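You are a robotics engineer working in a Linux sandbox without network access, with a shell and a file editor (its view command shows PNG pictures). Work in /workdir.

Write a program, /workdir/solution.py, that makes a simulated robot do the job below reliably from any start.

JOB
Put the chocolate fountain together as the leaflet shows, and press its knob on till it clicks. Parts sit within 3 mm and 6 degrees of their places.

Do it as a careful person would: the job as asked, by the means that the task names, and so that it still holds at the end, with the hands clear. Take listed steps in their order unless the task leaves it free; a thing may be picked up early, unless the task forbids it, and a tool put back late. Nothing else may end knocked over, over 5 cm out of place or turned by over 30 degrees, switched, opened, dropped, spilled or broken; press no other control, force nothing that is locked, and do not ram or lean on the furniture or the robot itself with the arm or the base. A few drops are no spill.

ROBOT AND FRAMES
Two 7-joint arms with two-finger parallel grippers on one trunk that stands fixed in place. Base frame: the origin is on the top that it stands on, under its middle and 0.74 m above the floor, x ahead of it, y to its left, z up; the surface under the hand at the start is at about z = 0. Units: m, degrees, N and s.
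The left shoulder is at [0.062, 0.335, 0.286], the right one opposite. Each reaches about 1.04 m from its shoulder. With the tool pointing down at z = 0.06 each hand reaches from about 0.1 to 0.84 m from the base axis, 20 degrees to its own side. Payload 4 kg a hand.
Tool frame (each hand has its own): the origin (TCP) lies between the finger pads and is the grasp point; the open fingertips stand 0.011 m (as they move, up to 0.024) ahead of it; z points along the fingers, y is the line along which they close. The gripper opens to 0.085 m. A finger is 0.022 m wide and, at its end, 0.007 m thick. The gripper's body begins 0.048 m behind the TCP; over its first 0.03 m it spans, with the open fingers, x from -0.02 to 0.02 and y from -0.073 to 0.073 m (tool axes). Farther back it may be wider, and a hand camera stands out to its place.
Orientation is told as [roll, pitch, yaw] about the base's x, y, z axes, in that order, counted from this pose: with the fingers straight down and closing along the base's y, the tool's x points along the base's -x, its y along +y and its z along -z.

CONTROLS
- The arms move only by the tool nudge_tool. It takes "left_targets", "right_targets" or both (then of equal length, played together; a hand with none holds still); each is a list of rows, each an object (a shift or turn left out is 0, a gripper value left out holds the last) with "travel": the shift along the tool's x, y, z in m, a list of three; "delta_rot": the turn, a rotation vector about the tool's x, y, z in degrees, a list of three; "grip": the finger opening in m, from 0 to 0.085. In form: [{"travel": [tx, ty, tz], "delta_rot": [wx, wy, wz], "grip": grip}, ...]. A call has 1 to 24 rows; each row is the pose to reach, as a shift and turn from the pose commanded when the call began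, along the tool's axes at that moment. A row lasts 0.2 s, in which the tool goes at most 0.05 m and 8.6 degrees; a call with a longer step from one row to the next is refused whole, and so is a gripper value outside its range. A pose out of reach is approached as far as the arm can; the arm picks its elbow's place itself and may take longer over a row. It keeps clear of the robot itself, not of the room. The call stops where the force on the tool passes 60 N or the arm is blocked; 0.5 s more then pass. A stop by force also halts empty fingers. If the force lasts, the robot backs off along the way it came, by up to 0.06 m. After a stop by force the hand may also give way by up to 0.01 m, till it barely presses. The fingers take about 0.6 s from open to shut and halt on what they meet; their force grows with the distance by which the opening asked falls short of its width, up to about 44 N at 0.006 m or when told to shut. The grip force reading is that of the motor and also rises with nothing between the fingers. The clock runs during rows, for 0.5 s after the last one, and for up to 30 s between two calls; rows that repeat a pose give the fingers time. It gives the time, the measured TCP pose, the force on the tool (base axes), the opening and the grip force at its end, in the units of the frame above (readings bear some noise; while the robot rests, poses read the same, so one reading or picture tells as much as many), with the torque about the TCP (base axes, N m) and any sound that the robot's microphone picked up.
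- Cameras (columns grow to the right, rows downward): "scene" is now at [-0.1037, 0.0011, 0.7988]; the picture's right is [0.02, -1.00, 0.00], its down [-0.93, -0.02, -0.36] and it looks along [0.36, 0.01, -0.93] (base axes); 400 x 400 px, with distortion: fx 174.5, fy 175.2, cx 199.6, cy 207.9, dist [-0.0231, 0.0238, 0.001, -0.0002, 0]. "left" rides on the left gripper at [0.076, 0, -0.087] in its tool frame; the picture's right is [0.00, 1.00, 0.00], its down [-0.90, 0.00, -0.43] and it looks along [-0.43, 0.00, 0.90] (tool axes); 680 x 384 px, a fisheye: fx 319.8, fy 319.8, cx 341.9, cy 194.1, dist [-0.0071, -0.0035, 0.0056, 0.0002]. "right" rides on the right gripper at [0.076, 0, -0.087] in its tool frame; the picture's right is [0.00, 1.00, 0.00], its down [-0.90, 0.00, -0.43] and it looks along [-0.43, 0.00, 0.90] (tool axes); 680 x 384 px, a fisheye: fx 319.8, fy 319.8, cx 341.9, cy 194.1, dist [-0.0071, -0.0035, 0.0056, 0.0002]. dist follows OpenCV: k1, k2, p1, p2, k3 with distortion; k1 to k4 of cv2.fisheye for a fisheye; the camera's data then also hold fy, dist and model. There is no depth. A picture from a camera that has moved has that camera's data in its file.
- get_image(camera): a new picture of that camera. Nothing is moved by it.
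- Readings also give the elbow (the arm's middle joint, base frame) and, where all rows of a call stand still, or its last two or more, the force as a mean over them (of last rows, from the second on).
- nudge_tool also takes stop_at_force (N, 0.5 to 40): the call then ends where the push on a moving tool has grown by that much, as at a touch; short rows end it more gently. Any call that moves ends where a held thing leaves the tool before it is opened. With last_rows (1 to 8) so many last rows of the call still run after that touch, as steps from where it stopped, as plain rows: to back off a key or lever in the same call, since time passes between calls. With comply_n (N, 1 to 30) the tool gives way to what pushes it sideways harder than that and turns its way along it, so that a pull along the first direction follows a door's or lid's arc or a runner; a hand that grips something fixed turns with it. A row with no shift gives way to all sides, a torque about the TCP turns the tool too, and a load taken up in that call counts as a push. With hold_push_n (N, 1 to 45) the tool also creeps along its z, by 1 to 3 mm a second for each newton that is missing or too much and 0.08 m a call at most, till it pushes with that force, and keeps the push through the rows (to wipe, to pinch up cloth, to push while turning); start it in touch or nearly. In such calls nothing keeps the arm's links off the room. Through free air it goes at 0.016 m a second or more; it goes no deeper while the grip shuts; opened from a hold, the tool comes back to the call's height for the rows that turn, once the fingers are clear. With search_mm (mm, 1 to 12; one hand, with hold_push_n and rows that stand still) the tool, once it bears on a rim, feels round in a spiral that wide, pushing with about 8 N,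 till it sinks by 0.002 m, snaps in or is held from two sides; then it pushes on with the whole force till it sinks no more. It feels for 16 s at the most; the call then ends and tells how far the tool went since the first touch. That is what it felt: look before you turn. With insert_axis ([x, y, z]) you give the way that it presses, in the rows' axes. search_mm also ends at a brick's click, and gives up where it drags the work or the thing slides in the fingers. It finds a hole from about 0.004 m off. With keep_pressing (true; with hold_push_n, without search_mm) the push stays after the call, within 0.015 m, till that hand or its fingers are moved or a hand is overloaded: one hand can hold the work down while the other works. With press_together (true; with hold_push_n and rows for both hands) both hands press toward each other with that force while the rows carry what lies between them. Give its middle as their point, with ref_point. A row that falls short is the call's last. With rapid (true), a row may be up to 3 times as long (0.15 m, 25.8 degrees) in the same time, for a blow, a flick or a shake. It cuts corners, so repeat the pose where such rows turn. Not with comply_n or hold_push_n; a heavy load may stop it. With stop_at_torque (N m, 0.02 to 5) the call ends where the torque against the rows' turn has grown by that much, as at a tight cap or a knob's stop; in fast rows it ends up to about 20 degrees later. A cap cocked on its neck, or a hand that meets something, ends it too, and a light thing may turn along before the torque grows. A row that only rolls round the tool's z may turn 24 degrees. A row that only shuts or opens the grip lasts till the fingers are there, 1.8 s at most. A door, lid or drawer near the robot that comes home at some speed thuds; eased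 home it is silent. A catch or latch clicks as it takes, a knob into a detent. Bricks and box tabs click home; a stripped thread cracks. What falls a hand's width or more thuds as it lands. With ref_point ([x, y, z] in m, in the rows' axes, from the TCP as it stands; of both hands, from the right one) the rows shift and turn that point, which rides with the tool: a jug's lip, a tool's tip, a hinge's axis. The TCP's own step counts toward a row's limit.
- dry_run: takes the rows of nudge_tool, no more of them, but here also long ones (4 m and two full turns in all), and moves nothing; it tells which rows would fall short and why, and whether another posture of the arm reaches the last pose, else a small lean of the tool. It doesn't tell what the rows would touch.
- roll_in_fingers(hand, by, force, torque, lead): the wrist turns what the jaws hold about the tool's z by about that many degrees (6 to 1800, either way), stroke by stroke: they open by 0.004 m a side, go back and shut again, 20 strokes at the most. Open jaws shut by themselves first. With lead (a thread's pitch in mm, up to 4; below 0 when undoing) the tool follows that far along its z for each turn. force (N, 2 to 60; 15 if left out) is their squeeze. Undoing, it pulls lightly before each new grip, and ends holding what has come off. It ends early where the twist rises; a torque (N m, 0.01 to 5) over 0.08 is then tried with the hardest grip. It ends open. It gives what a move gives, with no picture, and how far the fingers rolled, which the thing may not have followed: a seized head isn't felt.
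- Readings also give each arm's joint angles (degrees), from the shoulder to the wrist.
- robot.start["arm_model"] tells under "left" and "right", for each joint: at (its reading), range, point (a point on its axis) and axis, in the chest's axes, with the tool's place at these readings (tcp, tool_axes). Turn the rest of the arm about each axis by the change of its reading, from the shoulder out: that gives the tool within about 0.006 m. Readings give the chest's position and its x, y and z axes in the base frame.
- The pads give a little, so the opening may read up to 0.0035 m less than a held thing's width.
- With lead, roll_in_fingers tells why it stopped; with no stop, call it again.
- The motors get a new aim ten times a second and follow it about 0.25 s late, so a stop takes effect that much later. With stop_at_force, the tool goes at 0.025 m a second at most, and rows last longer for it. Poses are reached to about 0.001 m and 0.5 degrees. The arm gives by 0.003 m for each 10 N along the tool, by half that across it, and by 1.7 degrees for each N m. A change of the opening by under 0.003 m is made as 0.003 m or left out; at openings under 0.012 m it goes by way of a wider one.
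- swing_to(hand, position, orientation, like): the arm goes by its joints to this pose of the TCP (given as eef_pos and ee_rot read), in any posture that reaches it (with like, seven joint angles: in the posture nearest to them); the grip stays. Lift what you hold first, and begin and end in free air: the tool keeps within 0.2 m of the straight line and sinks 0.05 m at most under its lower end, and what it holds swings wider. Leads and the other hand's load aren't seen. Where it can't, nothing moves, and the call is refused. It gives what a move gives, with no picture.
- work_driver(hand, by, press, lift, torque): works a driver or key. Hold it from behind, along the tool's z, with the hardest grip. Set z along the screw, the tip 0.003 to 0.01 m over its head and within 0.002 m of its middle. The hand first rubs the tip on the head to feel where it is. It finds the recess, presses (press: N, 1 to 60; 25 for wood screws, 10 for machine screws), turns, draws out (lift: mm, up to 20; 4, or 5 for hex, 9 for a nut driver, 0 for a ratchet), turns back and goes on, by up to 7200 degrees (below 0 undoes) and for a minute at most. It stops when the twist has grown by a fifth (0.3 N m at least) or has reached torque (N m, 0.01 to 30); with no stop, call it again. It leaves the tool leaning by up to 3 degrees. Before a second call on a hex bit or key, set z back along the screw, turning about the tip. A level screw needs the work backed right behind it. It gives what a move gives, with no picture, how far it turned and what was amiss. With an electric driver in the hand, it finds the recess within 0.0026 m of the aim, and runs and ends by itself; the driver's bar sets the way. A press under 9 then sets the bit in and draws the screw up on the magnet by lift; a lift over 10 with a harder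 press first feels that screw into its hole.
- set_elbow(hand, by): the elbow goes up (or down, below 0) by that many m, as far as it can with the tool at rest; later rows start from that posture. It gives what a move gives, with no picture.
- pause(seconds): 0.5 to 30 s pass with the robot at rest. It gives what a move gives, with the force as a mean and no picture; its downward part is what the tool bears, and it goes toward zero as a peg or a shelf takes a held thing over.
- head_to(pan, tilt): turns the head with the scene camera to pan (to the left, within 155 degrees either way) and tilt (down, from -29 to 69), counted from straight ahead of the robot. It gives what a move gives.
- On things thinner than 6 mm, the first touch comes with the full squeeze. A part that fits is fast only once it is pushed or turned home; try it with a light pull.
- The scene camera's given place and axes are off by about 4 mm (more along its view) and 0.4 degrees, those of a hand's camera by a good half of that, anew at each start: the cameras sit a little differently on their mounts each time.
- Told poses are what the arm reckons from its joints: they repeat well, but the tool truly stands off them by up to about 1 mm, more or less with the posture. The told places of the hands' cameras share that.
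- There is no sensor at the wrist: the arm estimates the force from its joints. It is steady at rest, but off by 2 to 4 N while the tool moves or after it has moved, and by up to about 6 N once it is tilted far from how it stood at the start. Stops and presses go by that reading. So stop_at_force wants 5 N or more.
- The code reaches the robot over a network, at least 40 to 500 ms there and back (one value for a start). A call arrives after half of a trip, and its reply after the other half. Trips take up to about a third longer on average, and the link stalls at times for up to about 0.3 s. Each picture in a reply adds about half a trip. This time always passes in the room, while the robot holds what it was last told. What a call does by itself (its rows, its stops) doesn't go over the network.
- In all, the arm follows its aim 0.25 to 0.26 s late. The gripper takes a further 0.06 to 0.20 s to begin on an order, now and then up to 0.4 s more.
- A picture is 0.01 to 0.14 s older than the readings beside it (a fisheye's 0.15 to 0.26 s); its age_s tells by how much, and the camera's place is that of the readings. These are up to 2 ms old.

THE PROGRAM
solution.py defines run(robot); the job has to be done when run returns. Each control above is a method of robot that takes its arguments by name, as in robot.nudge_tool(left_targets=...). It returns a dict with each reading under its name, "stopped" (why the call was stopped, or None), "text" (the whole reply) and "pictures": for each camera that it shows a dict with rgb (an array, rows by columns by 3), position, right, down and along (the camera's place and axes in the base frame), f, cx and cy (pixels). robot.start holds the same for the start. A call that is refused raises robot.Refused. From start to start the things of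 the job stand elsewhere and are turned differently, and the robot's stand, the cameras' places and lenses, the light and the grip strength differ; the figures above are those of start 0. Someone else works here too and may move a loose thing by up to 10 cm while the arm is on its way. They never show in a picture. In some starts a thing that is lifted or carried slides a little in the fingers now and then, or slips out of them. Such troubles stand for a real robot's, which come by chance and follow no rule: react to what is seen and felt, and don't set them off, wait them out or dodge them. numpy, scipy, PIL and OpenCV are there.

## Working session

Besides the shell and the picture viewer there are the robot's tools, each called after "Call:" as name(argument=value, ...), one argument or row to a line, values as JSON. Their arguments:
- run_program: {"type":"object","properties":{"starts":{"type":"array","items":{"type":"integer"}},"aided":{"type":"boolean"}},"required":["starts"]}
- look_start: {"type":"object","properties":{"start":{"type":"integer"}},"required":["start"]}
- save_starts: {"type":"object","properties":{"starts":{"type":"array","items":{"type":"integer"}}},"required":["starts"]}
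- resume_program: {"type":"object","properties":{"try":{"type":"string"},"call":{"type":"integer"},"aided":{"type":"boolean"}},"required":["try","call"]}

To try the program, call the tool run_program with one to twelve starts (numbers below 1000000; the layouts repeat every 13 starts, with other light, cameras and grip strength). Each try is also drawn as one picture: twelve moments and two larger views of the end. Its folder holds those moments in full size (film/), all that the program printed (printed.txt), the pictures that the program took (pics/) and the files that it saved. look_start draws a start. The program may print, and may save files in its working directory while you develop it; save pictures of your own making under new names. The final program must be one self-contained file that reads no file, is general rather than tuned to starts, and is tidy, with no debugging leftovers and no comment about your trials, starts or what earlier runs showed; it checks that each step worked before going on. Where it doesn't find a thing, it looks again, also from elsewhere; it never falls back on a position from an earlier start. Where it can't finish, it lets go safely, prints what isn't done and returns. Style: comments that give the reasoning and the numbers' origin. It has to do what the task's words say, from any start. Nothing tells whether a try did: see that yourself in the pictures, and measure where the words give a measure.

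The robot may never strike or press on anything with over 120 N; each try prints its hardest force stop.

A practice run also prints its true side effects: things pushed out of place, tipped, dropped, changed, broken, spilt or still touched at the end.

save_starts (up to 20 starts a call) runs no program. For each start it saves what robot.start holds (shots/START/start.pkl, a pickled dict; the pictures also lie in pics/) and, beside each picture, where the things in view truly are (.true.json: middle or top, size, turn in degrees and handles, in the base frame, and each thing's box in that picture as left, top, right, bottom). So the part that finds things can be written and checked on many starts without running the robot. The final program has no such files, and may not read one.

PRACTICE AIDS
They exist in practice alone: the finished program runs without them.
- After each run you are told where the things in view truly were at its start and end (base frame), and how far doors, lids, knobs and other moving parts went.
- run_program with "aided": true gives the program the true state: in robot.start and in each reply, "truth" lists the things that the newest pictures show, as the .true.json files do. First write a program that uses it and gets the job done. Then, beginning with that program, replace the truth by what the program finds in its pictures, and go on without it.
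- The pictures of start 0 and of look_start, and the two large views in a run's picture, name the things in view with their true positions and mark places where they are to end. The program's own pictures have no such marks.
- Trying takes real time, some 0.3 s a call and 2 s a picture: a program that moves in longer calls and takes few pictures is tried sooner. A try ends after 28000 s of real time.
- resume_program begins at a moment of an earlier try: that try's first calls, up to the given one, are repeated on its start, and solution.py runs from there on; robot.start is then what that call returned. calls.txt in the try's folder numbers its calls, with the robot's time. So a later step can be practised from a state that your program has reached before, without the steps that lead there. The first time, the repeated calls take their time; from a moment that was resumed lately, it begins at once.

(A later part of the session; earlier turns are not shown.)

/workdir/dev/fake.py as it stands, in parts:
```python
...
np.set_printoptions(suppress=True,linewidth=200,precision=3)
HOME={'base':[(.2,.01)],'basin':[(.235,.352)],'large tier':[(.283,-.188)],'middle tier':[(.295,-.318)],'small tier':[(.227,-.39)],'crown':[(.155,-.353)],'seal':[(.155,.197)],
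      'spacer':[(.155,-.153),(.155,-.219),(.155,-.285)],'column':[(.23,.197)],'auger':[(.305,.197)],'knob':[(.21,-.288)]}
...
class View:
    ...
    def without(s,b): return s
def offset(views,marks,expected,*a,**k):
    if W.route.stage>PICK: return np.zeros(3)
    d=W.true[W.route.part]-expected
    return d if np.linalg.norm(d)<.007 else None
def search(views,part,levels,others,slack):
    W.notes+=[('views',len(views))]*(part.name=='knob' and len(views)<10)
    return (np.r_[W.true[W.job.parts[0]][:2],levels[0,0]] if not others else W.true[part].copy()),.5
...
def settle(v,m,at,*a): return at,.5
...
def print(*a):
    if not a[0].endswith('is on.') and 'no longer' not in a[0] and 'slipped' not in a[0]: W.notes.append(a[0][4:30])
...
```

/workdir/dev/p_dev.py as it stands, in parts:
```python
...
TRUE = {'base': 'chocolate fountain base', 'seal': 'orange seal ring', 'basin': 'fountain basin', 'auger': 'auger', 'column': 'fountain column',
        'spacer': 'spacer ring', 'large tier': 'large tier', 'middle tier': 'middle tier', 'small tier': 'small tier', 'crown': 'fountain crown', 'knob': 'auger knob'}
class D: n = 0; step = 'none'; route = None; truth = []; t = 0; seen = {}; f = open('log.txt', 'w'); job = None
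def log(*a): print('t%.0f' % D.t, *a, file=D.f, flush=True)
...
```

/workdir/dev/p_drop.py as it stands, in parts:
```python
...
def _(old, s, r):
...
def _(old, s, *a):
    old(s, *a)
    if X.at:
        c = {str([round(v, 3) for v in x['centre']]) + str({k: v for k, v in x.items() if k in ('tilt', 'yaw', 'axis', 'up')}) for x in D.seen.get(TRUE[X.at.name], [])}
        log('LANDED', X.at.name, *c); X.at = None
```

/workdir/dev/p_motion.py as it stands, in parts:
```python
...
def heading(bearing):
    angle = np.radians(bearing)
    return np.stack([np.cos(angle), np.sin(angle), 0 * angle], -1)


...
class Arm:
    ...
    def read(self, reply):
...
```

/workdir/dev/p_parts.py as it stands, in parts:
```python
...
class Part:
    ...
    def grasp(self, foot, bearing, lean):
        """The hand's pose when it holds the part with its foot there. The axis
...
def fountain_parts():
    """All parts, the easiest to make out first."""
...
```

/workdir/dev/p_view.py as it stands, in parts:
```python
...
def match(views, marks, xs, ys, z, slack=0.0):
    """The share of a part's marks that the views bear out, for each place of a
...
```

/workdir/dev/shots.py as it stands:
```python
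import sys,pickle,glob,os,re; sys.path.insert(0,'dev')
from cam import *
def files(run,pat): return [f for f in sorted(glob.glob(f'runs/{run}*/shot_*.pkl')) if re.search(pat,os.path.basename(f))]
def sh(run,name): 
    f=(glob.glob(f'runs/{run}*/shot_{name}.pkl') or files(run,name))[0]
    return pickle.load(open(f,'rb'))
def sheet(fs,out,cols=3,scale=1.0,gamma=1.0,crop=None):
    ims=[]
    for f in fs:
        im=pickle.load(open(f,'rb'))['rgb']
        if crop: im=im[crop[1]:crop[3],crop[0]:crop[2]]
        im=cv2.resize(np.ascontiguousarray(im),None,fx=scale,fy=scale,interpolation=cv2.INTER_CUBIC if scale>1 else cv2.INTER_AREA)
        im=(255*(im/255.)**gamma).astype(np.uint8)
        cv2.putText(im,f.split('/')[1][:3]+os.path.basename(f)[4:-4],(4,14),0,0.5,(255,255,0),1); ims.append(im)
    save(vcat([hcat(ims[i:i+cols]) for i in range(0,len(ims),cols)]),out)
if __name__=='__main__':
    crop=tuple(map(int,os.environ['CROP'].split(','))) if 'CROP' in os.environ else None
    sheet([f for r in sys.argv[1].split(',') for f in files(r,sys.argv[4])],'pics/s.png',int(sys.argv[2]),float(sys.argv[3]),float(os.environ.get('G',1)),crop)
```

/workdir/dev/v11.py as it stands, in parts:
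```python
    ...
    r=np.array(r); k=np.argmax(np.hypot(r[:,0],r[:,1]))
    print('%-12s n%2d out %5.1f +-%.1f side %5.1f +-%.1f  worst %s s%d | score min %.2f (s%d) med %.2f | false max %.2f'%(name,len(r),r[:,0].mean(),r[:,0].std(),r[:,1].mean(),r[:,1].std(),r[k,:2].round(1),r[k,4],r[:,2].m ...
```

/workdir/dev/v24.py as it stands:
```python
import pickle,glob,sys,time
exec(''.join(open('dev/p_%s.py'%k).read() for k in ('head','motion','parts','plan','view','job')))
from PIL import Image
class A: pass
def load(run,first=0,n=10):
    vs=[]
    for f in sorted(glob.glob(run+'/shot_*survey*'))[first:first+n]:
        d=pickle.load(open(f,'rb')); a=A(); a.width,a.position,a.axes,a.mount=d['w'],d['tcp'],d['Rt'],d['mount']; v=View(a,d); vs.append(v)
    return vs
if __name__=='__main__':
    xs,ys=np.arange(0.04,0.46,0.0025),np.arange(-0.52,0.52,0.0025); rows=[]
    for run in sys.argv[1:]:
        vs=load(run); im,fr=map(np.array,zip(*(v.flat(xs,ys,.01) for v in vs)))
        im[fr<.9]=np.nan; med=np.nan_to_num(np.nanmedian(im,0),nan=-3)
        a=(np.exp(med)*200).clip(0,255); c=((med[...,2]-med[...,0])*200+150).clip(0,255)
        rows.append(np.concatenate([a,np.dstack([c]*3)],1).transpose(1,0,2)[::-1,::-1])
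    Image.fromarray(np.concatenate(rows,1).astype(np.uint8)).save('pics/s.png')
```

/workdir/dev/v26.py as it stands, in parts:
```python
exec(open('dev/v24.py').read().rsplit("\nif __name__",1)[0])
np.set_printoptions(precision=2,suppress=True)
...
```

```bash
cd /workdir; grep -v "search \(base\|large\|middle\|small\|spacer\|crown\|knob\)" runs/012_start39/log.txt | sed -n '/DROPPED seal/,/DROPPED basin/p' | cut -c1-170 | tail -32; grep -n -i "refus" runs/012_start39/calls.txt | head -3 | cut -c1-300;  grep -c -i "refus" runs/01[012]_*/calls.txt | grep -v ":0"; sed -n '/DROPPED auger/,/COLUMN/p' runs/012_start38/log.txt | grep -v "search \(base\|large\|middle\|small\|spacer\|crown\|knob\|basin\)" | cut -c1-150
```

```text
t170 COLUMN left merit 2.73 [230.5 197.7 178.6 240.    0. ] [240.   0.] to [320. 120.   0.]
t194    023_column_look column score 0.40 off [-0.2 -0.1] err [0.3 0.5 0. ]
t196    024_column_pick column score 0.37 off [-0.3  0.2] err [-0.   0.7  0. ]
t200    025_column_pick column score 0.37 off [-0.3  0.3] err [0.  0.9 0. ]
t202    grip 0.032 30.6
t221     l [320.1 120.6 168.4] F [-0.9 -0.7  0.9] w 0.032 stopped in row 19 (left hand): the force on the tool changed by as muc []
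t221    short -0.2
t224 SEAL right merit 1.92 [211.7 156.8  35.7  80.  -15. ] [100. -15.] to [224.8  23.3  70. ]
t239    026_seal_look seal score 0.43 off [-0.6 -0.4] err [-0.5  0.1  0. ]
t242    027_seal_pick seal score 0.46 off [-0.1 -0.5] err [-0.6 -0.4  0. ]
t245    028_seal_pick seal score 0.46 off [ 0.1 -0.8] err [-0.4 -0.7  0. ]
t246    grip 0.0432 17.6
t253    029_seal_gate base score 0.25 off [-0.  -0.1] err [-0.2  0.2  0. ]
t256    030_seal_hover seal score 0.39 off [ 0.6 -1. ] err [0.4 0.2 0. ]
t261     r [224.6  21.6  94.9] F [ 0.  -0.2  2. ] w 0.0432 stopped in row 18 (right hand): the force on the tool changed by as mu []
t261    short -0.8
t266 == The seal is on.
t266 BASIN right merit 2.10 [235.1 348.6  42.9  80.  -25. ] [100. -25.] to [224.8  23.3  80. ]
t266 == The basin could not be reached.
t266 SURVEY (1,)
t318    search basin [235.8 353.   10. ] score 0.48 err [0.8 1.  0. ]
t318    search column [318.8 121.8   0. ] score 0.27 err [-0.2  0.8  0. ]
t318    search auger [305.  198.9  10. ] score 0.22 err [-0.   1.9  0. ]
t318   views 10 [array([-1.6,  0. , -0. , -0. ,  0.1,  0.2]), array([ 0.1,  2.1, -5.2, -0. , -0. , -0. ])]
t318 BASIN left merit 1.97 [239.8 355.3  42.9 210.  -25. ] [110. -25.] to [224.8  23.3  80. ]
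t336    041_basin_look basin score 0.33 off [-0.8 -0.7] err [0.  0.3 0. ]
t339    042_basin_pick basin score 0.32 off [-0.5 -0.1] err [-0.5  0.2  0. ]
t343    043_basin_pick basin score 0.29 off [-0.2 -0.5] err [-0.2 -0.2  0. ]
t345    grip 0.0408 30.7
t352     l [255.2  54.2 258.1] F [-1.6 -0.3 -3.2] w 0.05  ['heard: thud']
t356    grip 0.0 22.3
t356 DROPPED basin at [251.1  51.6 225. ]
t182 DROPPED auger at [150.1 117.9 142.2]
t184 == The auger was let go.
t184 SURVEY (1,)
t233    search column [229.9 197.5  10. ] score 0.29 err [-0.1  0.5  0. ]
t233    search auger [ 399.8 -327.     0. ] score 0.14 err [ 248.8 -444.     0. ]
t233   views 10 [array([-1.2, -1.4,  4.2,  0.2, -0. , -0.2]), array([ 0.3,  1.3,  3.6, -0.2, -0.1, -0.1])]
t233 LANDED auger [0.151, 0.117, 0.095]{'yaw': -85.0, 'tilt': 0}
t233 AUGER right merit 2.47 [ 396.4 -327.   193.7    0.   -15. ] [ 50. -15.] to [186.1  19.3  94. ]
t251    031_auger_look auger score 0.13 off [3.9 1. ] err [ 252.7 -443.     0. ]
t251 == The auger is no longer where it was.
t251 SURVEY (2,)
t306    search column [230.  197.5  10. ] score 0.42 err [0.  0.5 0. ]
t306    search auger [150.4 118.2   0. ] score 0.19 err [-0.6  1.2  0. ]
t306   views 10 [array([-1.2, -1.4,  4.2,  0.2, -0. , -0.2]), array([ 0.3,  1.3,  3.6, -0.2, -0.1, -0.1])]
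t306 AUGER left merit 2.90 [150.4 118.2 191.7 180.    0. ] [180.   0.] to [186.1  19.3  94. ]
t319    042_auger_look auger score 0.28 off [ 0.6 -0.1] err [-0.1  1.1  0. ]
t324    grip 0.008 20.7
t331    043_auger_gate basin score 0.43 off [ 0.2 -0.3] err [0.3 1.  0. ]
t334    044_auger_hover auger score 0.60 off [0.4 0.8] err [0.7 1.8 0. ]
t338     l [186.3  17.4 285.8] F [ 0.1 -1.3 -1.2] w 0.008 stopped in row 12 (left hand): the force on the tool changed by as muc []
t338    short 0.1
t344 == The auger is on.
t344 COLUMN left merit 2.73 [230.  197.5 178.6 210.    0. ] [210.   0.] to [186.1  19.3  94. ]
```

```bash
cd /workdir; cat > dev/fin.py <<'EOF'
# offsets (mm) of the parts from the base's axis, from the truth of the last pictures (aided runs)
import pickle,glob,sys,numpy as np
for run in sorted(sum([glob.glob('runs/%s_*'%r) for r in sys.argv[1:]],[])):
    fs=sorted(glob.glob(run+'/shot_*')); 
    if not any('knob_hover' in f for f in fs): continue
    T={}; col=[]
    for f in fs:
        t=pickle.load(open(f,'rb'))['truth']
        for x in t: T[x['name']]=x
        b=T.get('chocolate fountain base'); c=[x for x in t if x['name']=='fountain column']
        if 'hover' in f and c and b and c[0]['centre'][2]<.181 and c[0]['centre'][2]>.177: col.append('%d,%d'%tuple(np.round(1000*(np.array(c[0]['centre'])-b['centre'])[:2])))
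    b=np.array(T['chocolate fountain base']['centre'])
    print(run[5:].replace('start',''),' '.join('%s %d,%d/%s'%(n.split()[-1][:3] if 'tier' not in n else n[:3],*np.round(1000*(T[n]['centre']-b)[:2]),T[n].get('tilt',0)) for n in('fountain basin','auger','large tier','small tier','fountain crown')),'| col',*col)
EOF
python3 dev/fin.py 008 010 011 012
```

```text
008_10 bas 0,0/0 aug 0,0/0 lar -1,0/0 sma 0,0/0 cro 0,0/0 | col -1,-1 -1,0 0,0 0,0 0,0 0,0 0,0 0,0
008_11 bas 0,0/0 aug 0,0/0 lar 0,0/0 sma 0,0/0 cro 0,0/0 | col 0,1 0,1 0,0 0,0 0,0 0,0 0,0 0,0
008_12 bas 0,0/0 aug 0,-1/0 lar 0,1/0 sma 0,1/0 cro 0,1/0 | col 0,1 0,1 0,1 0,0 0,0 0,0 0,0 0,0
008_13 bas 0,0/0 aug 0,0/0 lar 0,0/0 sma -1,0/0 cro 0,1/0 | col 0,1 0,0 0,0 0,0 0,0 0,0 0,0 0,0
008_14 bas 0,-1/0 aug 0,-1/0 lar 0,0/0 sma 0,1/0 cro 0,-1/0 | col 0,0 0,0 0,0 0,0 0,0 0,0 0,0 0,0
008_15 bas 0,0/0 aug 0,0/0 lar 0,0/0 sma 0,0/0 cro 0,1/0 | col 0,1 0,1 0,0 0,0 0,0 0,0 0,0 0,0
008_16 bas -1,0/0 aug -1,1/1 lar 0,0/0 sma 0,1/0 cro 0,1/0 | col -1,-1 0,0 0,0 0,0 0,0 0,0 0,0 0,0
008_4 bas 0,0/0 aug 0,0/0 lar 0,0/0 sma 0,1/0 cro 0,1/0 | col 0,0 0,1 0,1 0,1 0,1 0,1 0,1 0,1
008_5 bas 0,0/0 aug 0,0/0 lar 0,1/0 sma 0,0/0 cro 0,0/0 | col 1,0 0,-1 0,0 0,0 0,0 0,0 0,0 0,0
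008_6 bas 0,1/0 aug 0,0/0 lar 1,0/0 sma 1,1/0 cro 0,1/0 | col 0,0 0,1 1,0 0,0 1,0 0,0 1,0 0,0
008_7 bas 0,0/0 aug -1,0/0 lar 1,1/0 sma 0,1/0 cro 0,0/0 | col 0,0 1,1 1,1 1,1 1,0 1,1 1,1 1,1
008_9 bas 0,0/0 aug 1,0/0 lar -1,0/0 sma 0,-1/0 cro 0,0/0 | col 0,1 0,0 0,0 0,0 0,0 0,0 0,0 0,0
010_0 bas -1,0/0 aug -1,0/0 lar -1,0/0 sma -1,1/0 cro -2,1/0 | col -1,0 -1,1 -1,1 -1,1 -1,1 -1,1 -1,1 -1,1
010_11 bas 0,1/0 aug 0,0/0 lar -1,2/0 sma 0,1/0 cro 0,1/0 | col 0,1 0,1 0,1 0,1 0,1 0,1 0,1 0,1
010_12 bas 1,0/0 aug 1,0/0 lar -1,1/0 sma 0,1/0 cro 0,1/0 | col 1,-1 0,0 0,0 0,0 0,0 0,0 0,0 0,0
010_16 bas -1,0/0 aug 0,0/0 lar -2,1/0 sma -2,1/0 cro -1,1/0 | col -1,0 -1,0 -2,0 -1,1 -2,1 -1,1 -1,1 -1,1
010_2 bas 0,1/0 aug 0,0/0 lar -1,2/0 sma 0,3/0 cro -1,2/0 | col 0,1 -1,1 0,1 0,1 0,2 0,2 0,2 0,2
010_7 bas 0,1/0 aug 0,0/0 lar -1,2/0 sma -1,2/0 cro -1,1/0 | col -1,1 0,1 0,1 0,1 0,1 0,1 0,1 0,1
010_8 bas -1,0/0 aug 0,1/0 lar -1,1/0 sma -2,1/0 cro -2,2/0 | col -1,1 -1,1 -1,1 -1,1 -1,1 -1,1 -1,1 -1,1
011_17 bas 0,0/0 aug 0,0/0 lar -1,1/0 sma 0,1/0 cro -1,1/0 | col -1,0 -1,0 -1,0 -1,1 -1,1 -1,1 -1,1 -1,1
011_18 bas 0,1/0 aug 0,0/0 lar -1,2/0 sma 0,3/0 cro -1,3/0 | col 0,1 0,2 0,2 0,2 0,2 0,2 0,2 0,2
011_20 bas 0,0/0 aug 0,0/0 lar 0,1/0 sma 0,1/0 cro 0,0/0 | col 1,-1 0,0 0,0 0,0 0,0 0,0 0,0 0,0
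011_21 bas 0,0/0 aug 0,0/0 lar -1,0/0 sma -2,0/0 cro -2,0/0 | col 0,0 0,0 -1,0 -1,0 -1,0 -1,0 -1,0 -1,0
011_22 bas 0,0/0 aug 0,0/0 lar -1,1/0 sma 0,1/0 cro -1,1/0 | col 0,0 0,0 -1,0 -1,0 -1,0 -1,0 -1,0 -1,0
011_23 bas -1,1/0 aug 0,0/0 lar -2,0/0 sma -1,1/0 cro -2,1/0 | col -1,1 -1,1 -1,1 -1,1 -1,1 -1,1 -1,1 -1,1
011_24 bas -1,0/0 aug 0,0/0 lar -1,2/0 sma -1,2/0 cro 0,1/0 | col 0,0 -1,0 -1,1 -1,1 -1,1 -1,1 -1,1 -1,1
011_26 bas 0,1/0 aug 0,0/0 lar -1,2/0 sma 0,2/0 cro 0,2/0 | col 0,1 0,1 0,1 0,1 0,1 0,1 0,1 0,1
011_27 bas -1,-1/0 aug 0,0/0 lar -2,1/0 sma -2,0/0 cro -2,0/0 | col -1,-1 -1,0 -1,0 -1,0 -1,0 -1,0 -1,0 -1,0
011_28 bas 0,0/0 aug 0,0/0 lar -1,1/0 sma -2,2/0 cro -1,2/0 | col -1,1 -1,1 -2,5 -1,1 -1,1 -1,1 -1,2 -1,1
012_31 bas 0,-1/0 aug 0,0/0 lar -1,0/0 sma 0,0/0 cro 0,-1/0 | col 0,-1 0,-1 -1,0 -1,0 -1,0 -1,0 -1,0 0,0
012_36 bas 0,1/0 aug 0,1/0 lar 0,2/0 sma -1,4/0 cro -1,4/0 | col 0,0 -1,2 0,2 -1,2 -1,2 -1,2 -1,2 -1,2
```

```bash
cd /workdir; cat > dev/st2.py <<'EOF'
# aim errors (estimate - truth) at gate and hover, along / across the hand's bearing
import re,glob,sys,numpy as np
R={}
for run in sorted(sum([glob.glob('runs/%s_*'%r) for r in sys.argv[1:]],[])):
    k=0; g=None
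    for l in open(run+'/log.txt'):
        if 'is on.' in l: k+=1
        m=re.match(r't\d+ [A-Z ]+ (left|right) merit \S+ \[.*?\] \[(.*?)\]',l)
        if m: b,lean=map(float,m[2].split()); h=np.array([np.cos(np.radians(b)),np.sin(np.radians(b))]); M=np.array([h,[-h[1],h[0]]]); g=None
        m=re.search(r'_(gate|hover) .* off \[(.*?)\] err \[(.*?)\]',l)
        if m:
            off=M@np.array(m[2].split(),float); e=np.array(m[3].split(),float); ez=e[2]; e=M@e[:2]
            if m[1]=='gate': g=np.r_[off,e]
            elif g is not None: R.setdefault(k,[]).append(np.r_[g,off,e,g[2:]-e,ez,lean])
np.set_printoptions(precision=1,suppress=True,linewidth=200,floatmode='fixed')
print('step n | gate off, gate err, hover off, hover err, NET, ez, lean (mean / sd)')
for k,r in sorted(R.items()): r=np.array(r); print(k,len(r),r.mean(0),r.std(0)[[2,3,6,7,8,9]])
EOF
python3 dev/st2.py 010 011 012
```

```text
Traceback (most recent call last):
  File "/workdir/dev/st2.py", line 12, in <module>
    off=M@np.array(m[2].split(),float); e=np.array(m[3].split(),float); ez=e[2]; e=M@e[:2]
        ^
NameError: name 'M' is not defined. Did you mean: 'm'?
```

```bash
cd /workdir; grep -m3 merit runs/010_start0/log.txt; sed -i 's/merit \\S+ \\\[.\*?\\\] \\\[(.\*?)\\\]/merit .*?\\] .*?\\[(.*?)\\]/' dev/st2.py; python3 dev/st2.py 011 012
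```

```text
t52 SEAL ('right', 'merit 1.82', array([152.8, 195.7,  35.7,  50. , -15. ]), np.float64(40.0))
t120 BASIN ('left', 'merit 1.97', array([238.6, 355.4,  42.9, 210. , -25. ]), np.float64(110.0))
t170 AUGER ('left', 'merit 2.90', array([304.5, 199.3, 201.7, 230. ,   0. ]), np.float64(230.0))
step n | gate off, gate err, hover off, hover err, NET, ez, lean (mean / sd)
0 22 [ -0.9  -0.4  -0.6  -0.1   0.1  -0.4  -0.5  -0.5  -0.1   0.4  -0.1 -15.0] [0.7 0.8 0.7 0.9 0.6 0.6]
2 20 [-0.1  0.4 -0.2 -0.1  0.4 -0.2  0.3 -0.3 -0.5  0.2  0.7  0.0] [0.6 1.0 0.7 1.0 0.6 0.5]
3 24 [ 0.1  0.1  0.0 -0.2 -0.1 -0.5 -0.3 -0.2  0.4 -0.0 -1.4  0.0] [0.9 1.1 1.0 0.8 1.0 0.9]
4 21 [ -0.4   0.1  -0.1   0.0   0.1  -0.1  -0.8  -0.3   0.7   0.4  -0.3 -56.0] [0.5 0.7 0.7 0.6 0.7 0.5]
5 20 [ -0.4   0.1  -0.4  -0.1  -0.5  -0.4  -0.8  -0.3   0.4   0.2   0.1 -55.4] [0.7 0.8 0.6 0.8 0.6 0.4]
6 19 [  0.2   0.2  -0.3  -0.2  -0.1  -0.2  -0.8  -0.5   0.5   0.3   0.0 -50.0] [0.6 0.6 0.6 0.6 0.8 0.4]
7 19 [ -0.2   0.1  -0.4  -0.3  -0.3  -0.3  -0.8  -0.3   0.4   0.0   0.2 -40.0] [0.7 0.6 0.6 0.5 0.4 0.4]
8 17 [  0.2   0.2  -0.1  -0.3  -0.1  -0.0  -0.6  -0.2   0.5  -0.1  -0.2 -40.0] [0.6 0.7 0.8 0.7 0.8 0.4]
9 16 [  0.0   0.2  -0.3  -0.3  -0.6  -0.2  -1.0  -0.5   0.7   0.2   0.8 -40.0] [0.7 0.6 0.6 0.6 0.6 0.5]
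10 16 [  0.2   0.1  -0.2  -0.3  -0.3  -0.0  -0.7  -0.3   0.5  -0.0   0.2 -40.0] [0.5 0.7 0.9 0.7 0.8 0.7]
11 12 [ -0.4  -0.1   0.1  -0.0   0.5  -0.2  -0.5  -0.4   0.7   0.4  -0.2 -35.0] [0.7 0.5 0.7 0.5 0.5 0.7]
```

```bash
cd /workdir; cat > dev/v27.py <<'EOF'
# gate pictures: auger tip / column top as seen, against the base's true axis; and the held part
exec(open('dev/v24.py').read().rsplit("\nif __name__",1)[0])
P={p.name:p for p in fountain_parts()}; R={}
TRUE={'spacer':'spacer ring','large tier':'large tier','middle tier':'middle tier','small tier':'small tier','crown':'fountain crown','knob':'auger knob'}
def view(f):
    d=pickle.load(open(f,'rb')); a=A(); a.width,a.position,a.axes,a.mount=d['w'],d['tcp'],d['Rt'],d['mount']; return View(a,d),d
for run in sorted(glob.glob('runs/01[12]_*')):
    fs=sorted(glob.glob(run+'/shot_*')); T={}
    for f in fs:
        d=pickle.load(open(f,'rb'))
        for x in d['truth']: T[x['name']]=np.array(x['centre'])
        n=[k for k in TRUE if f.endswith(k.replace(' ','')+'_gate.pkl')]
        if not n: continue
        v,d=view(f); p=P[n[0]]; pose=d['pose']; hang=-p.grasp(np.zeros(3),pose[3],pose[4])[:3]; h=heading(pose[3])[:2]; M=np.array([h,[-h[1],h[0]]])
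        v=v.without([d['tcp']+hang+p.hull]); at=np.r_[T['chocolate fountain base'][:2],.094]; out=[]
        for marks,ref in((P['auger'].marks[:2],T['auger']),(P['column'].marks,T['fountain column'])):
            o=offset([v],marks,at); sc=settle([v],marks,at)[1]; out+=[*(M@o[:2]*1000 if o is not None else (9,9)),sc]
        R.setdefault((n[0],round(pose[4])),[]).append(out)
np.set_printoptions(precision=2,suppress=True,linewidth=200)
for k,r in R.items(): r=np.array(r); print(k,len(r),'auger mean',r.mean(0)[:2],'sd',r.std(0)[:2],'max',np.abs(r[:,:2]).max().round(1),'score min %.2f'%r[:,2].min(),'| col',r.mean(0)[3:5],r.std(0)[3:5],'%.2f'%r[:,5].min())
EOF
export OMP_NUM_THREADS=1 OPENBLAS_NUM_THREADS=1; python3 dev/v27.py; CROP=190,0,490,260 G=.7 python3 dev/shots.py 012_start36 4 1 "(spacer|tier|crown|knob)_gate" | tail -1
```

```text
('spacer', -56) 21 auger mean [-0.29  0.05] sd [0.44 0.71] max 1.6 score min 0.24 | col [-0.09  0.23] [0.74 1.15] 0.29
('large tier', -56) 18 auger mean [-0.01  0.01] sd [0.46 0.73] max 1.4 score min 0.24 | col [-0.01  0.34] [0.69 1.13] 0.18
('spacer', -50) 19 auger mean [ 0.2  -0.05] sd [1.3 0.7] max 5.2 score min 0.23 | col [0.51 0.46] [1.46 0.99] 0.26
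('middle tier', -40) 19 auger mean [ 0.18 -0.2 ] sd [0.68 0.69] max 1.6 score min 0.25 | col [0.22 0.27] [0.84 0.88] 0.34
('spacer', -40) 17 auger mean [-0.19 -0.14] sd [0.66 0.62] max 1.4 score min 0.25 | col [0.61 0.24] [0.9  0.87] 0.29
('small tier', -40) 16 auger mean [ 0.15 -0.16] sd [0.93 0.47] max 1.8 score min 0.25 | col [0.42 0.24] [1.02 0.7 ] 0.35
('crown', -40) 16 auger mean [-0.04 -0.15] sd [0.62 0.59] max 1.2 score min 0.26 | col [0.63 0.13] [0.99 0.84] 0.29
('knob', -35) 12 auger mean [ 0.13 -0.09] sd [0.66 0.58] max 1.4 score min 0.38 | col [1.85 0.13] [0.86 1.23] 0.35
('large tier', -50) 2 auger mean [-0.54 -0.73] sd [0.27 0.55] max 1.3 score min 0.32 | col [-0.73 -0.67] [1.7  0.33] 0.34
```

View /workdir/pics/s.png

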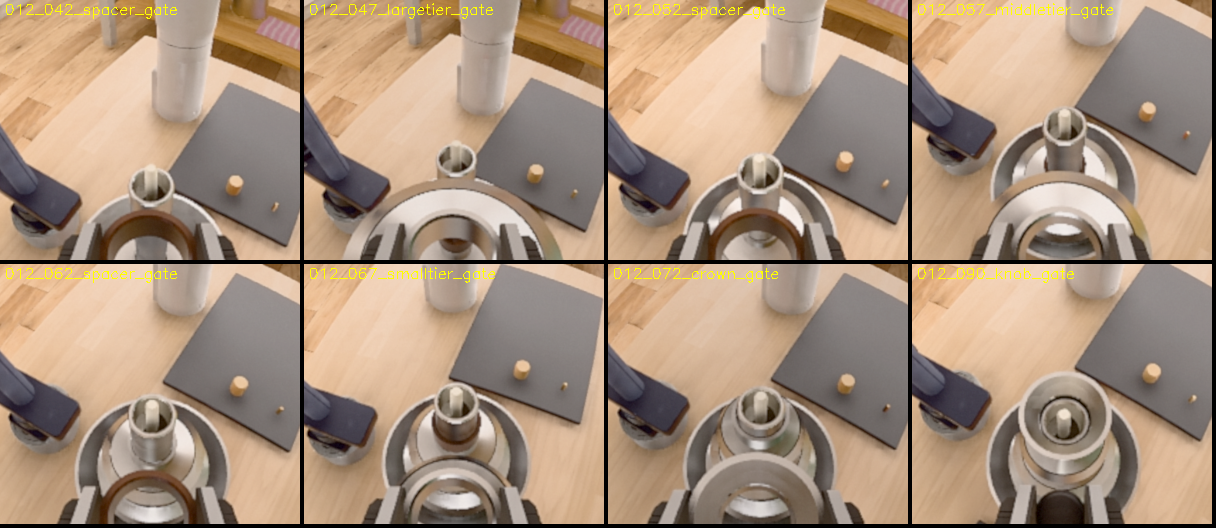

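```bash
cd /workdir; cat > dev/st3.py <<'EOF'
import re,glob,sys,pickle,numpy as np
R={}
for run in sorted(sum([glob.glob('runs/%s_*'%r) for r in sys.argv[1:]],[])):
    k=0; hv=None
    for l in open(run+'/log.txt'):
        if 'is on.' in l: k+=1
        m=re.search(r'(\d+_\w+_hover) .* off \[(.*?)\]',l)
        if m: hv=pickle.load(open(run+'/shot_%s.pkl'%m[1],'rb')); off=np.array(m[2].split(),float); continue
        m=re.match(r't\d+\s+[lr] \[(.*?)\] F \[(.*?)\].*force on the tool changed',l)
        if m and hv is not None:
            b=np.radians(hv['pose'][3]); M=np.array([[np.cos(b),np.sin(b)],[-np.sin(b),np.cos(b)]]); stop=np.array(m[1].split(),float)
            cmd=hv['pose'][:2]*1000-off
            R.setdefault(k,[]).append(np.r_[M@((hv['tcp']-hv['pose'][:3])[:2]*1000),M@(stop[:2]-cmd),np.array(m[2].split(),float)]); hv=None
np.set_printoptions(precision=1,suppress=True,linewidth=200,floatmode='fixed')
print('step n | tcp-cmd at hover, stop-cmd, F | sd')
for k,r in sorted(R.items()): r=np.array(r); print(k,len(r),r.mean(0),r.std(0)[:4])
EOF
python3 dev/st3.py 011 012; sed -n '/LARGE TIER/,/MIDDLE/p' runs/011_start28/log.txt | cut -c1-150; sed -n '/The column is on/,/LARGE/p' runs/012_start36/log.txt | cut -c1-150
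```

```text
step n | tcp-cmd at hover, stop-cmd, F | sd
0 22 [-0.1  0.1  0.1 -0.1  0.3  0.1  1.0] [0.2 0.3 0.3 0.3]
1 21 [ 0.0  0.0  0.1  0.0 -0.0  0.5 -0.6] [0.3 0.3 0.6 0.5]
2 20 [-0.1 -0.1  0.4  0.4  0.1 -0.1  1.2] [0.3 0.2 0.9 0.3]
3 24 [-0.1 -0.2  0.1  0.1 -0.0  0.5  0.7] [0.4 0.4 0.8 0.3]
4 21 [-0.0  0.3  0.3  0.2  0.5 -0.3  1.7] [0.2 0.2 0.4 0.2]
5 20 [-0.3  0.1  0.3  0.2  0.8 -0.3  1.2] [0.4 0.4 0.5 0.3]
6 19 [-0.0  0.2  0.2  0.2  0.3 -0.2  1.4] [0.2 0.2 0.4 0.2]
7 19 [-0.0  0.1  0.2 -0.1  0.3 -0.0  1.3] [0.3 0.2 0.3 0.2]
8 17 [ 0.2  0.2  0.5 -0.1  0.1  0.2  1.7] [0.2 0.3 0.3 0.3]
9 16 [-0.0  0.1  0.2 -0.2 -0.0 -0.1  1.5] [0.3 0.3 0.3 0.3]
10 16 [ 0.0  0.2  0.3 -0.2  0.2  0.2  1.1] [0.2 0.2 0.4 0.3]
11 12 [-0.0  0.1  0.3 -0.5  0.4 -0.4  1.0] [0.3 0.2 0.3 0.3]
t324 LARGE TIER right merit 1.92 [ 286.8 -195.5   52.9  110.   -50. ] [110. -50.] to [217.1  15.9 122. ]
t332    033_largetier_look large tier score 0.49 off [-0.1 -1.7] err [ 0.9 -1.3 -0. ]
t334    034_largetier_pick large tier score 0.42 off [ 0.2 -0.4] err [ 1.1 -1.7 -0. ]
t339    035_largetier_pick large tier score 0.40 off [ 0.1 -0.5] err [ 1.  -1.8 -0. ]
t341    grip 0.0408 23.6
t348    036_largetier_gate column score 0.39 off [0.4 0.6] err [1.5 0.5 0. ]
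t351    037_largetier_hover large tier score 0.37 off [ 0.2 -1.3] err [ 1.7 -0.8  1. ]
t365     r [220.5   9.2 164.8] F [1.7 2.9 1. ] w 0.0408 stopped in row 14 (right hand): the force on the tool changed by as mu []
t365    short -0.1
t369 == The large tier is on.
t369 SPACER right merit 2.32 [ 161.9 -158.    39.9  140.   -50. ] [110. -50.] to [217.1  15.9 158. ]
t378    038_spacer_look spacer score 0.46 off [ 0.2 -1.2] err [ 0.7 -0.8 -0. ]
t381    039_spacer_pick spacer score 0.50 off [ 0.3 -0.1] err [ 0.9 -0.9 -0. ]
t385    040_spacer_pick spacer score 0.48 off [ 0.4 -0.3] err [ 1.1 -1.1 -0. ]
t387    grip 0.0408 23.4
t393    041_spacer_gate column score 0.29 off [-1.3  5.3] err [ 0.7  1.2 -1. ] tilt 3
t396    042_spacer_hover spacer score 0.47 off [-0.4 -1.1] err [ 1.4 -0.9  1. ]
t407     r [219.3  13.5 188.3] F [0.3 1.2 0.8] w 0.0408 stopped in row 18 (right hand): the force on the tool changed by as mu []
t407    short 0.4
t411 == The spacer is on.
t411 MIDDLE TIER right merit 2.32 [ 300.5 -324.    54.3  130.   -40. ] [110. -40.] to [217.1  15.9 168. ]
t311 == The column is on.
t311 SPACER right merit 1.59 [ 162.4 -227.    38.7  130.   -56. ] [120. -56.] to [191.2  -2.4 112. ]
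t321    039_spacer_look spacer score 0.25 off [-0.3 -0.5] err [ 1.3 -1.5 -0. ]
t324    040_spacer_pick spacer score 0.41 off [-0.5 -0.2] err [ 0.8 -1.6 -0. ]
t327    041_spacer_pick spacer score 0.45 off [-0.4 -0.2] err [ 0.9 -1.7 -0. ]
t329    grip 0.0407 29.6
t334    042_spacer_gate column score 0.37 off [ 0.6 -0.5] err [0.7 0.1 0. ]
t337    043_spacer_hover spacer score 0.39 off [-0.7 -0.8] err [ 1.  -1.8  1. ]
t350     r [196.8 -10.5 140.2] F [ 0.6 -2.6 -0.1] w 0.0407 stopped in row 16 (right hand): the force on the tool changed by as mu []
t350    short -0.5
t354 == The spacer is on.
t354 LARGE TIER right merit 2.05 [ 288.7 -195.6   51.7  120.   -56. ] [120. -56.] to [191.2  -2.4 122. ]
```

```bash
cd /workdir; CROP=190,124,490,384 G=.7 python3 dev/shots.py 012_start36 4 1 "(spacer|tier|crown|knob)_hover" | tail -1
```

```text
(no output)
```

View /workdir/pics/s.png

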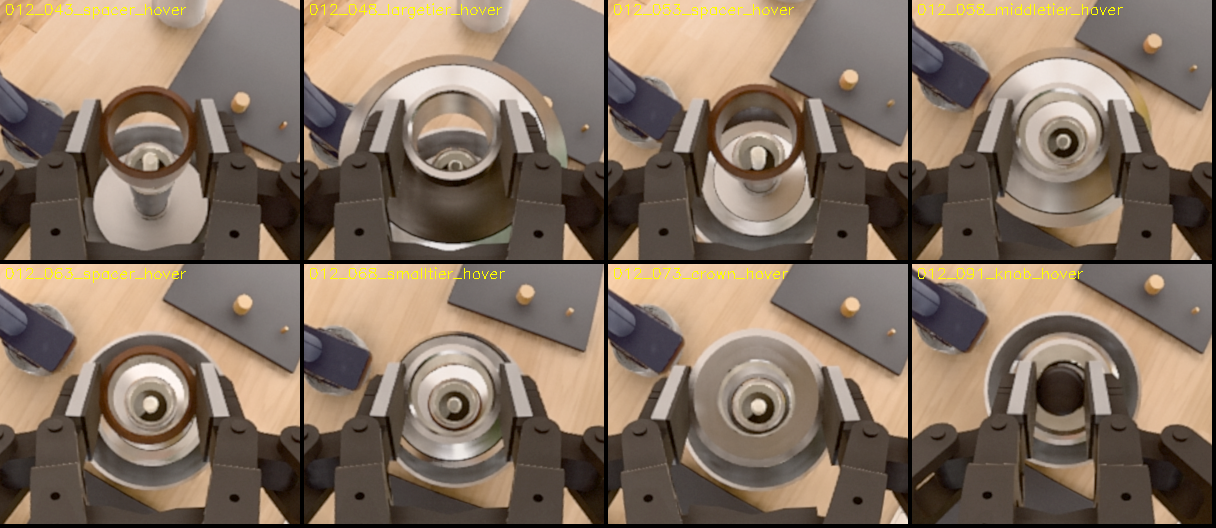

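```bash
cd /workdir; ls; ls dev; wc -l dev/p_*.py
```

```text
__pycache__
dev
pics
runs
shots
solution.py
start0
ba.py
base0.py
base1.py
build.sh
cal0.pkl
cam.py
cfit.py
fake.py
fin.py
fk2.py
kin.py
map1.py
map2.py
mc.py
mc2.py
mc3.py
mont.py
mounts.pkl
mounts2.pkl
mounts3.pkl
mounts4.pkl
mounts9.pkl
old_plan0.py
old_view_ban.py
old_view_rapid.py
p_dev.py
p_drop.py
p_head.py
p_job.py
p_job0.py
p_motion.py
p_parts.py
p_plan.py
p_truth.py
p_view.py
p_which.py
pr.sh
pred.py
room.py
rz.py
shots.py
smoke.py
sol_010.py
sol_011.py
sol_012.py
st.py
st2.py
st3.py
t1.py
t2.py
t3.py
t4.py
t5.py
t6.py
v1.py
v10.py
v11.py
v12.py
v13.py
v14.py
v15.py
v16.py
v17.py
v18.py
v19.py
v2.py
v20.py
v21.py
v22.py
v23.py
v24.py
v25.py
v26.py
v27.py
v3.py
v4.py
v5.py
v6.py
v7.py
v8.py
v9.py
vt.py
   74 dev/p_dev.py
   21 dev/p_drop.py
   10 dev/p_head.py
  254 dev/p_job.py
  119 dev/p_job0.py
  355 dev/p_motion.py
  115 dev/p_parts.py
  224 dev/p_plan.py
   37 dev/p_truth.py
  239 dev/p_view.py
    1 dev/p_which.py
 1449 total
```

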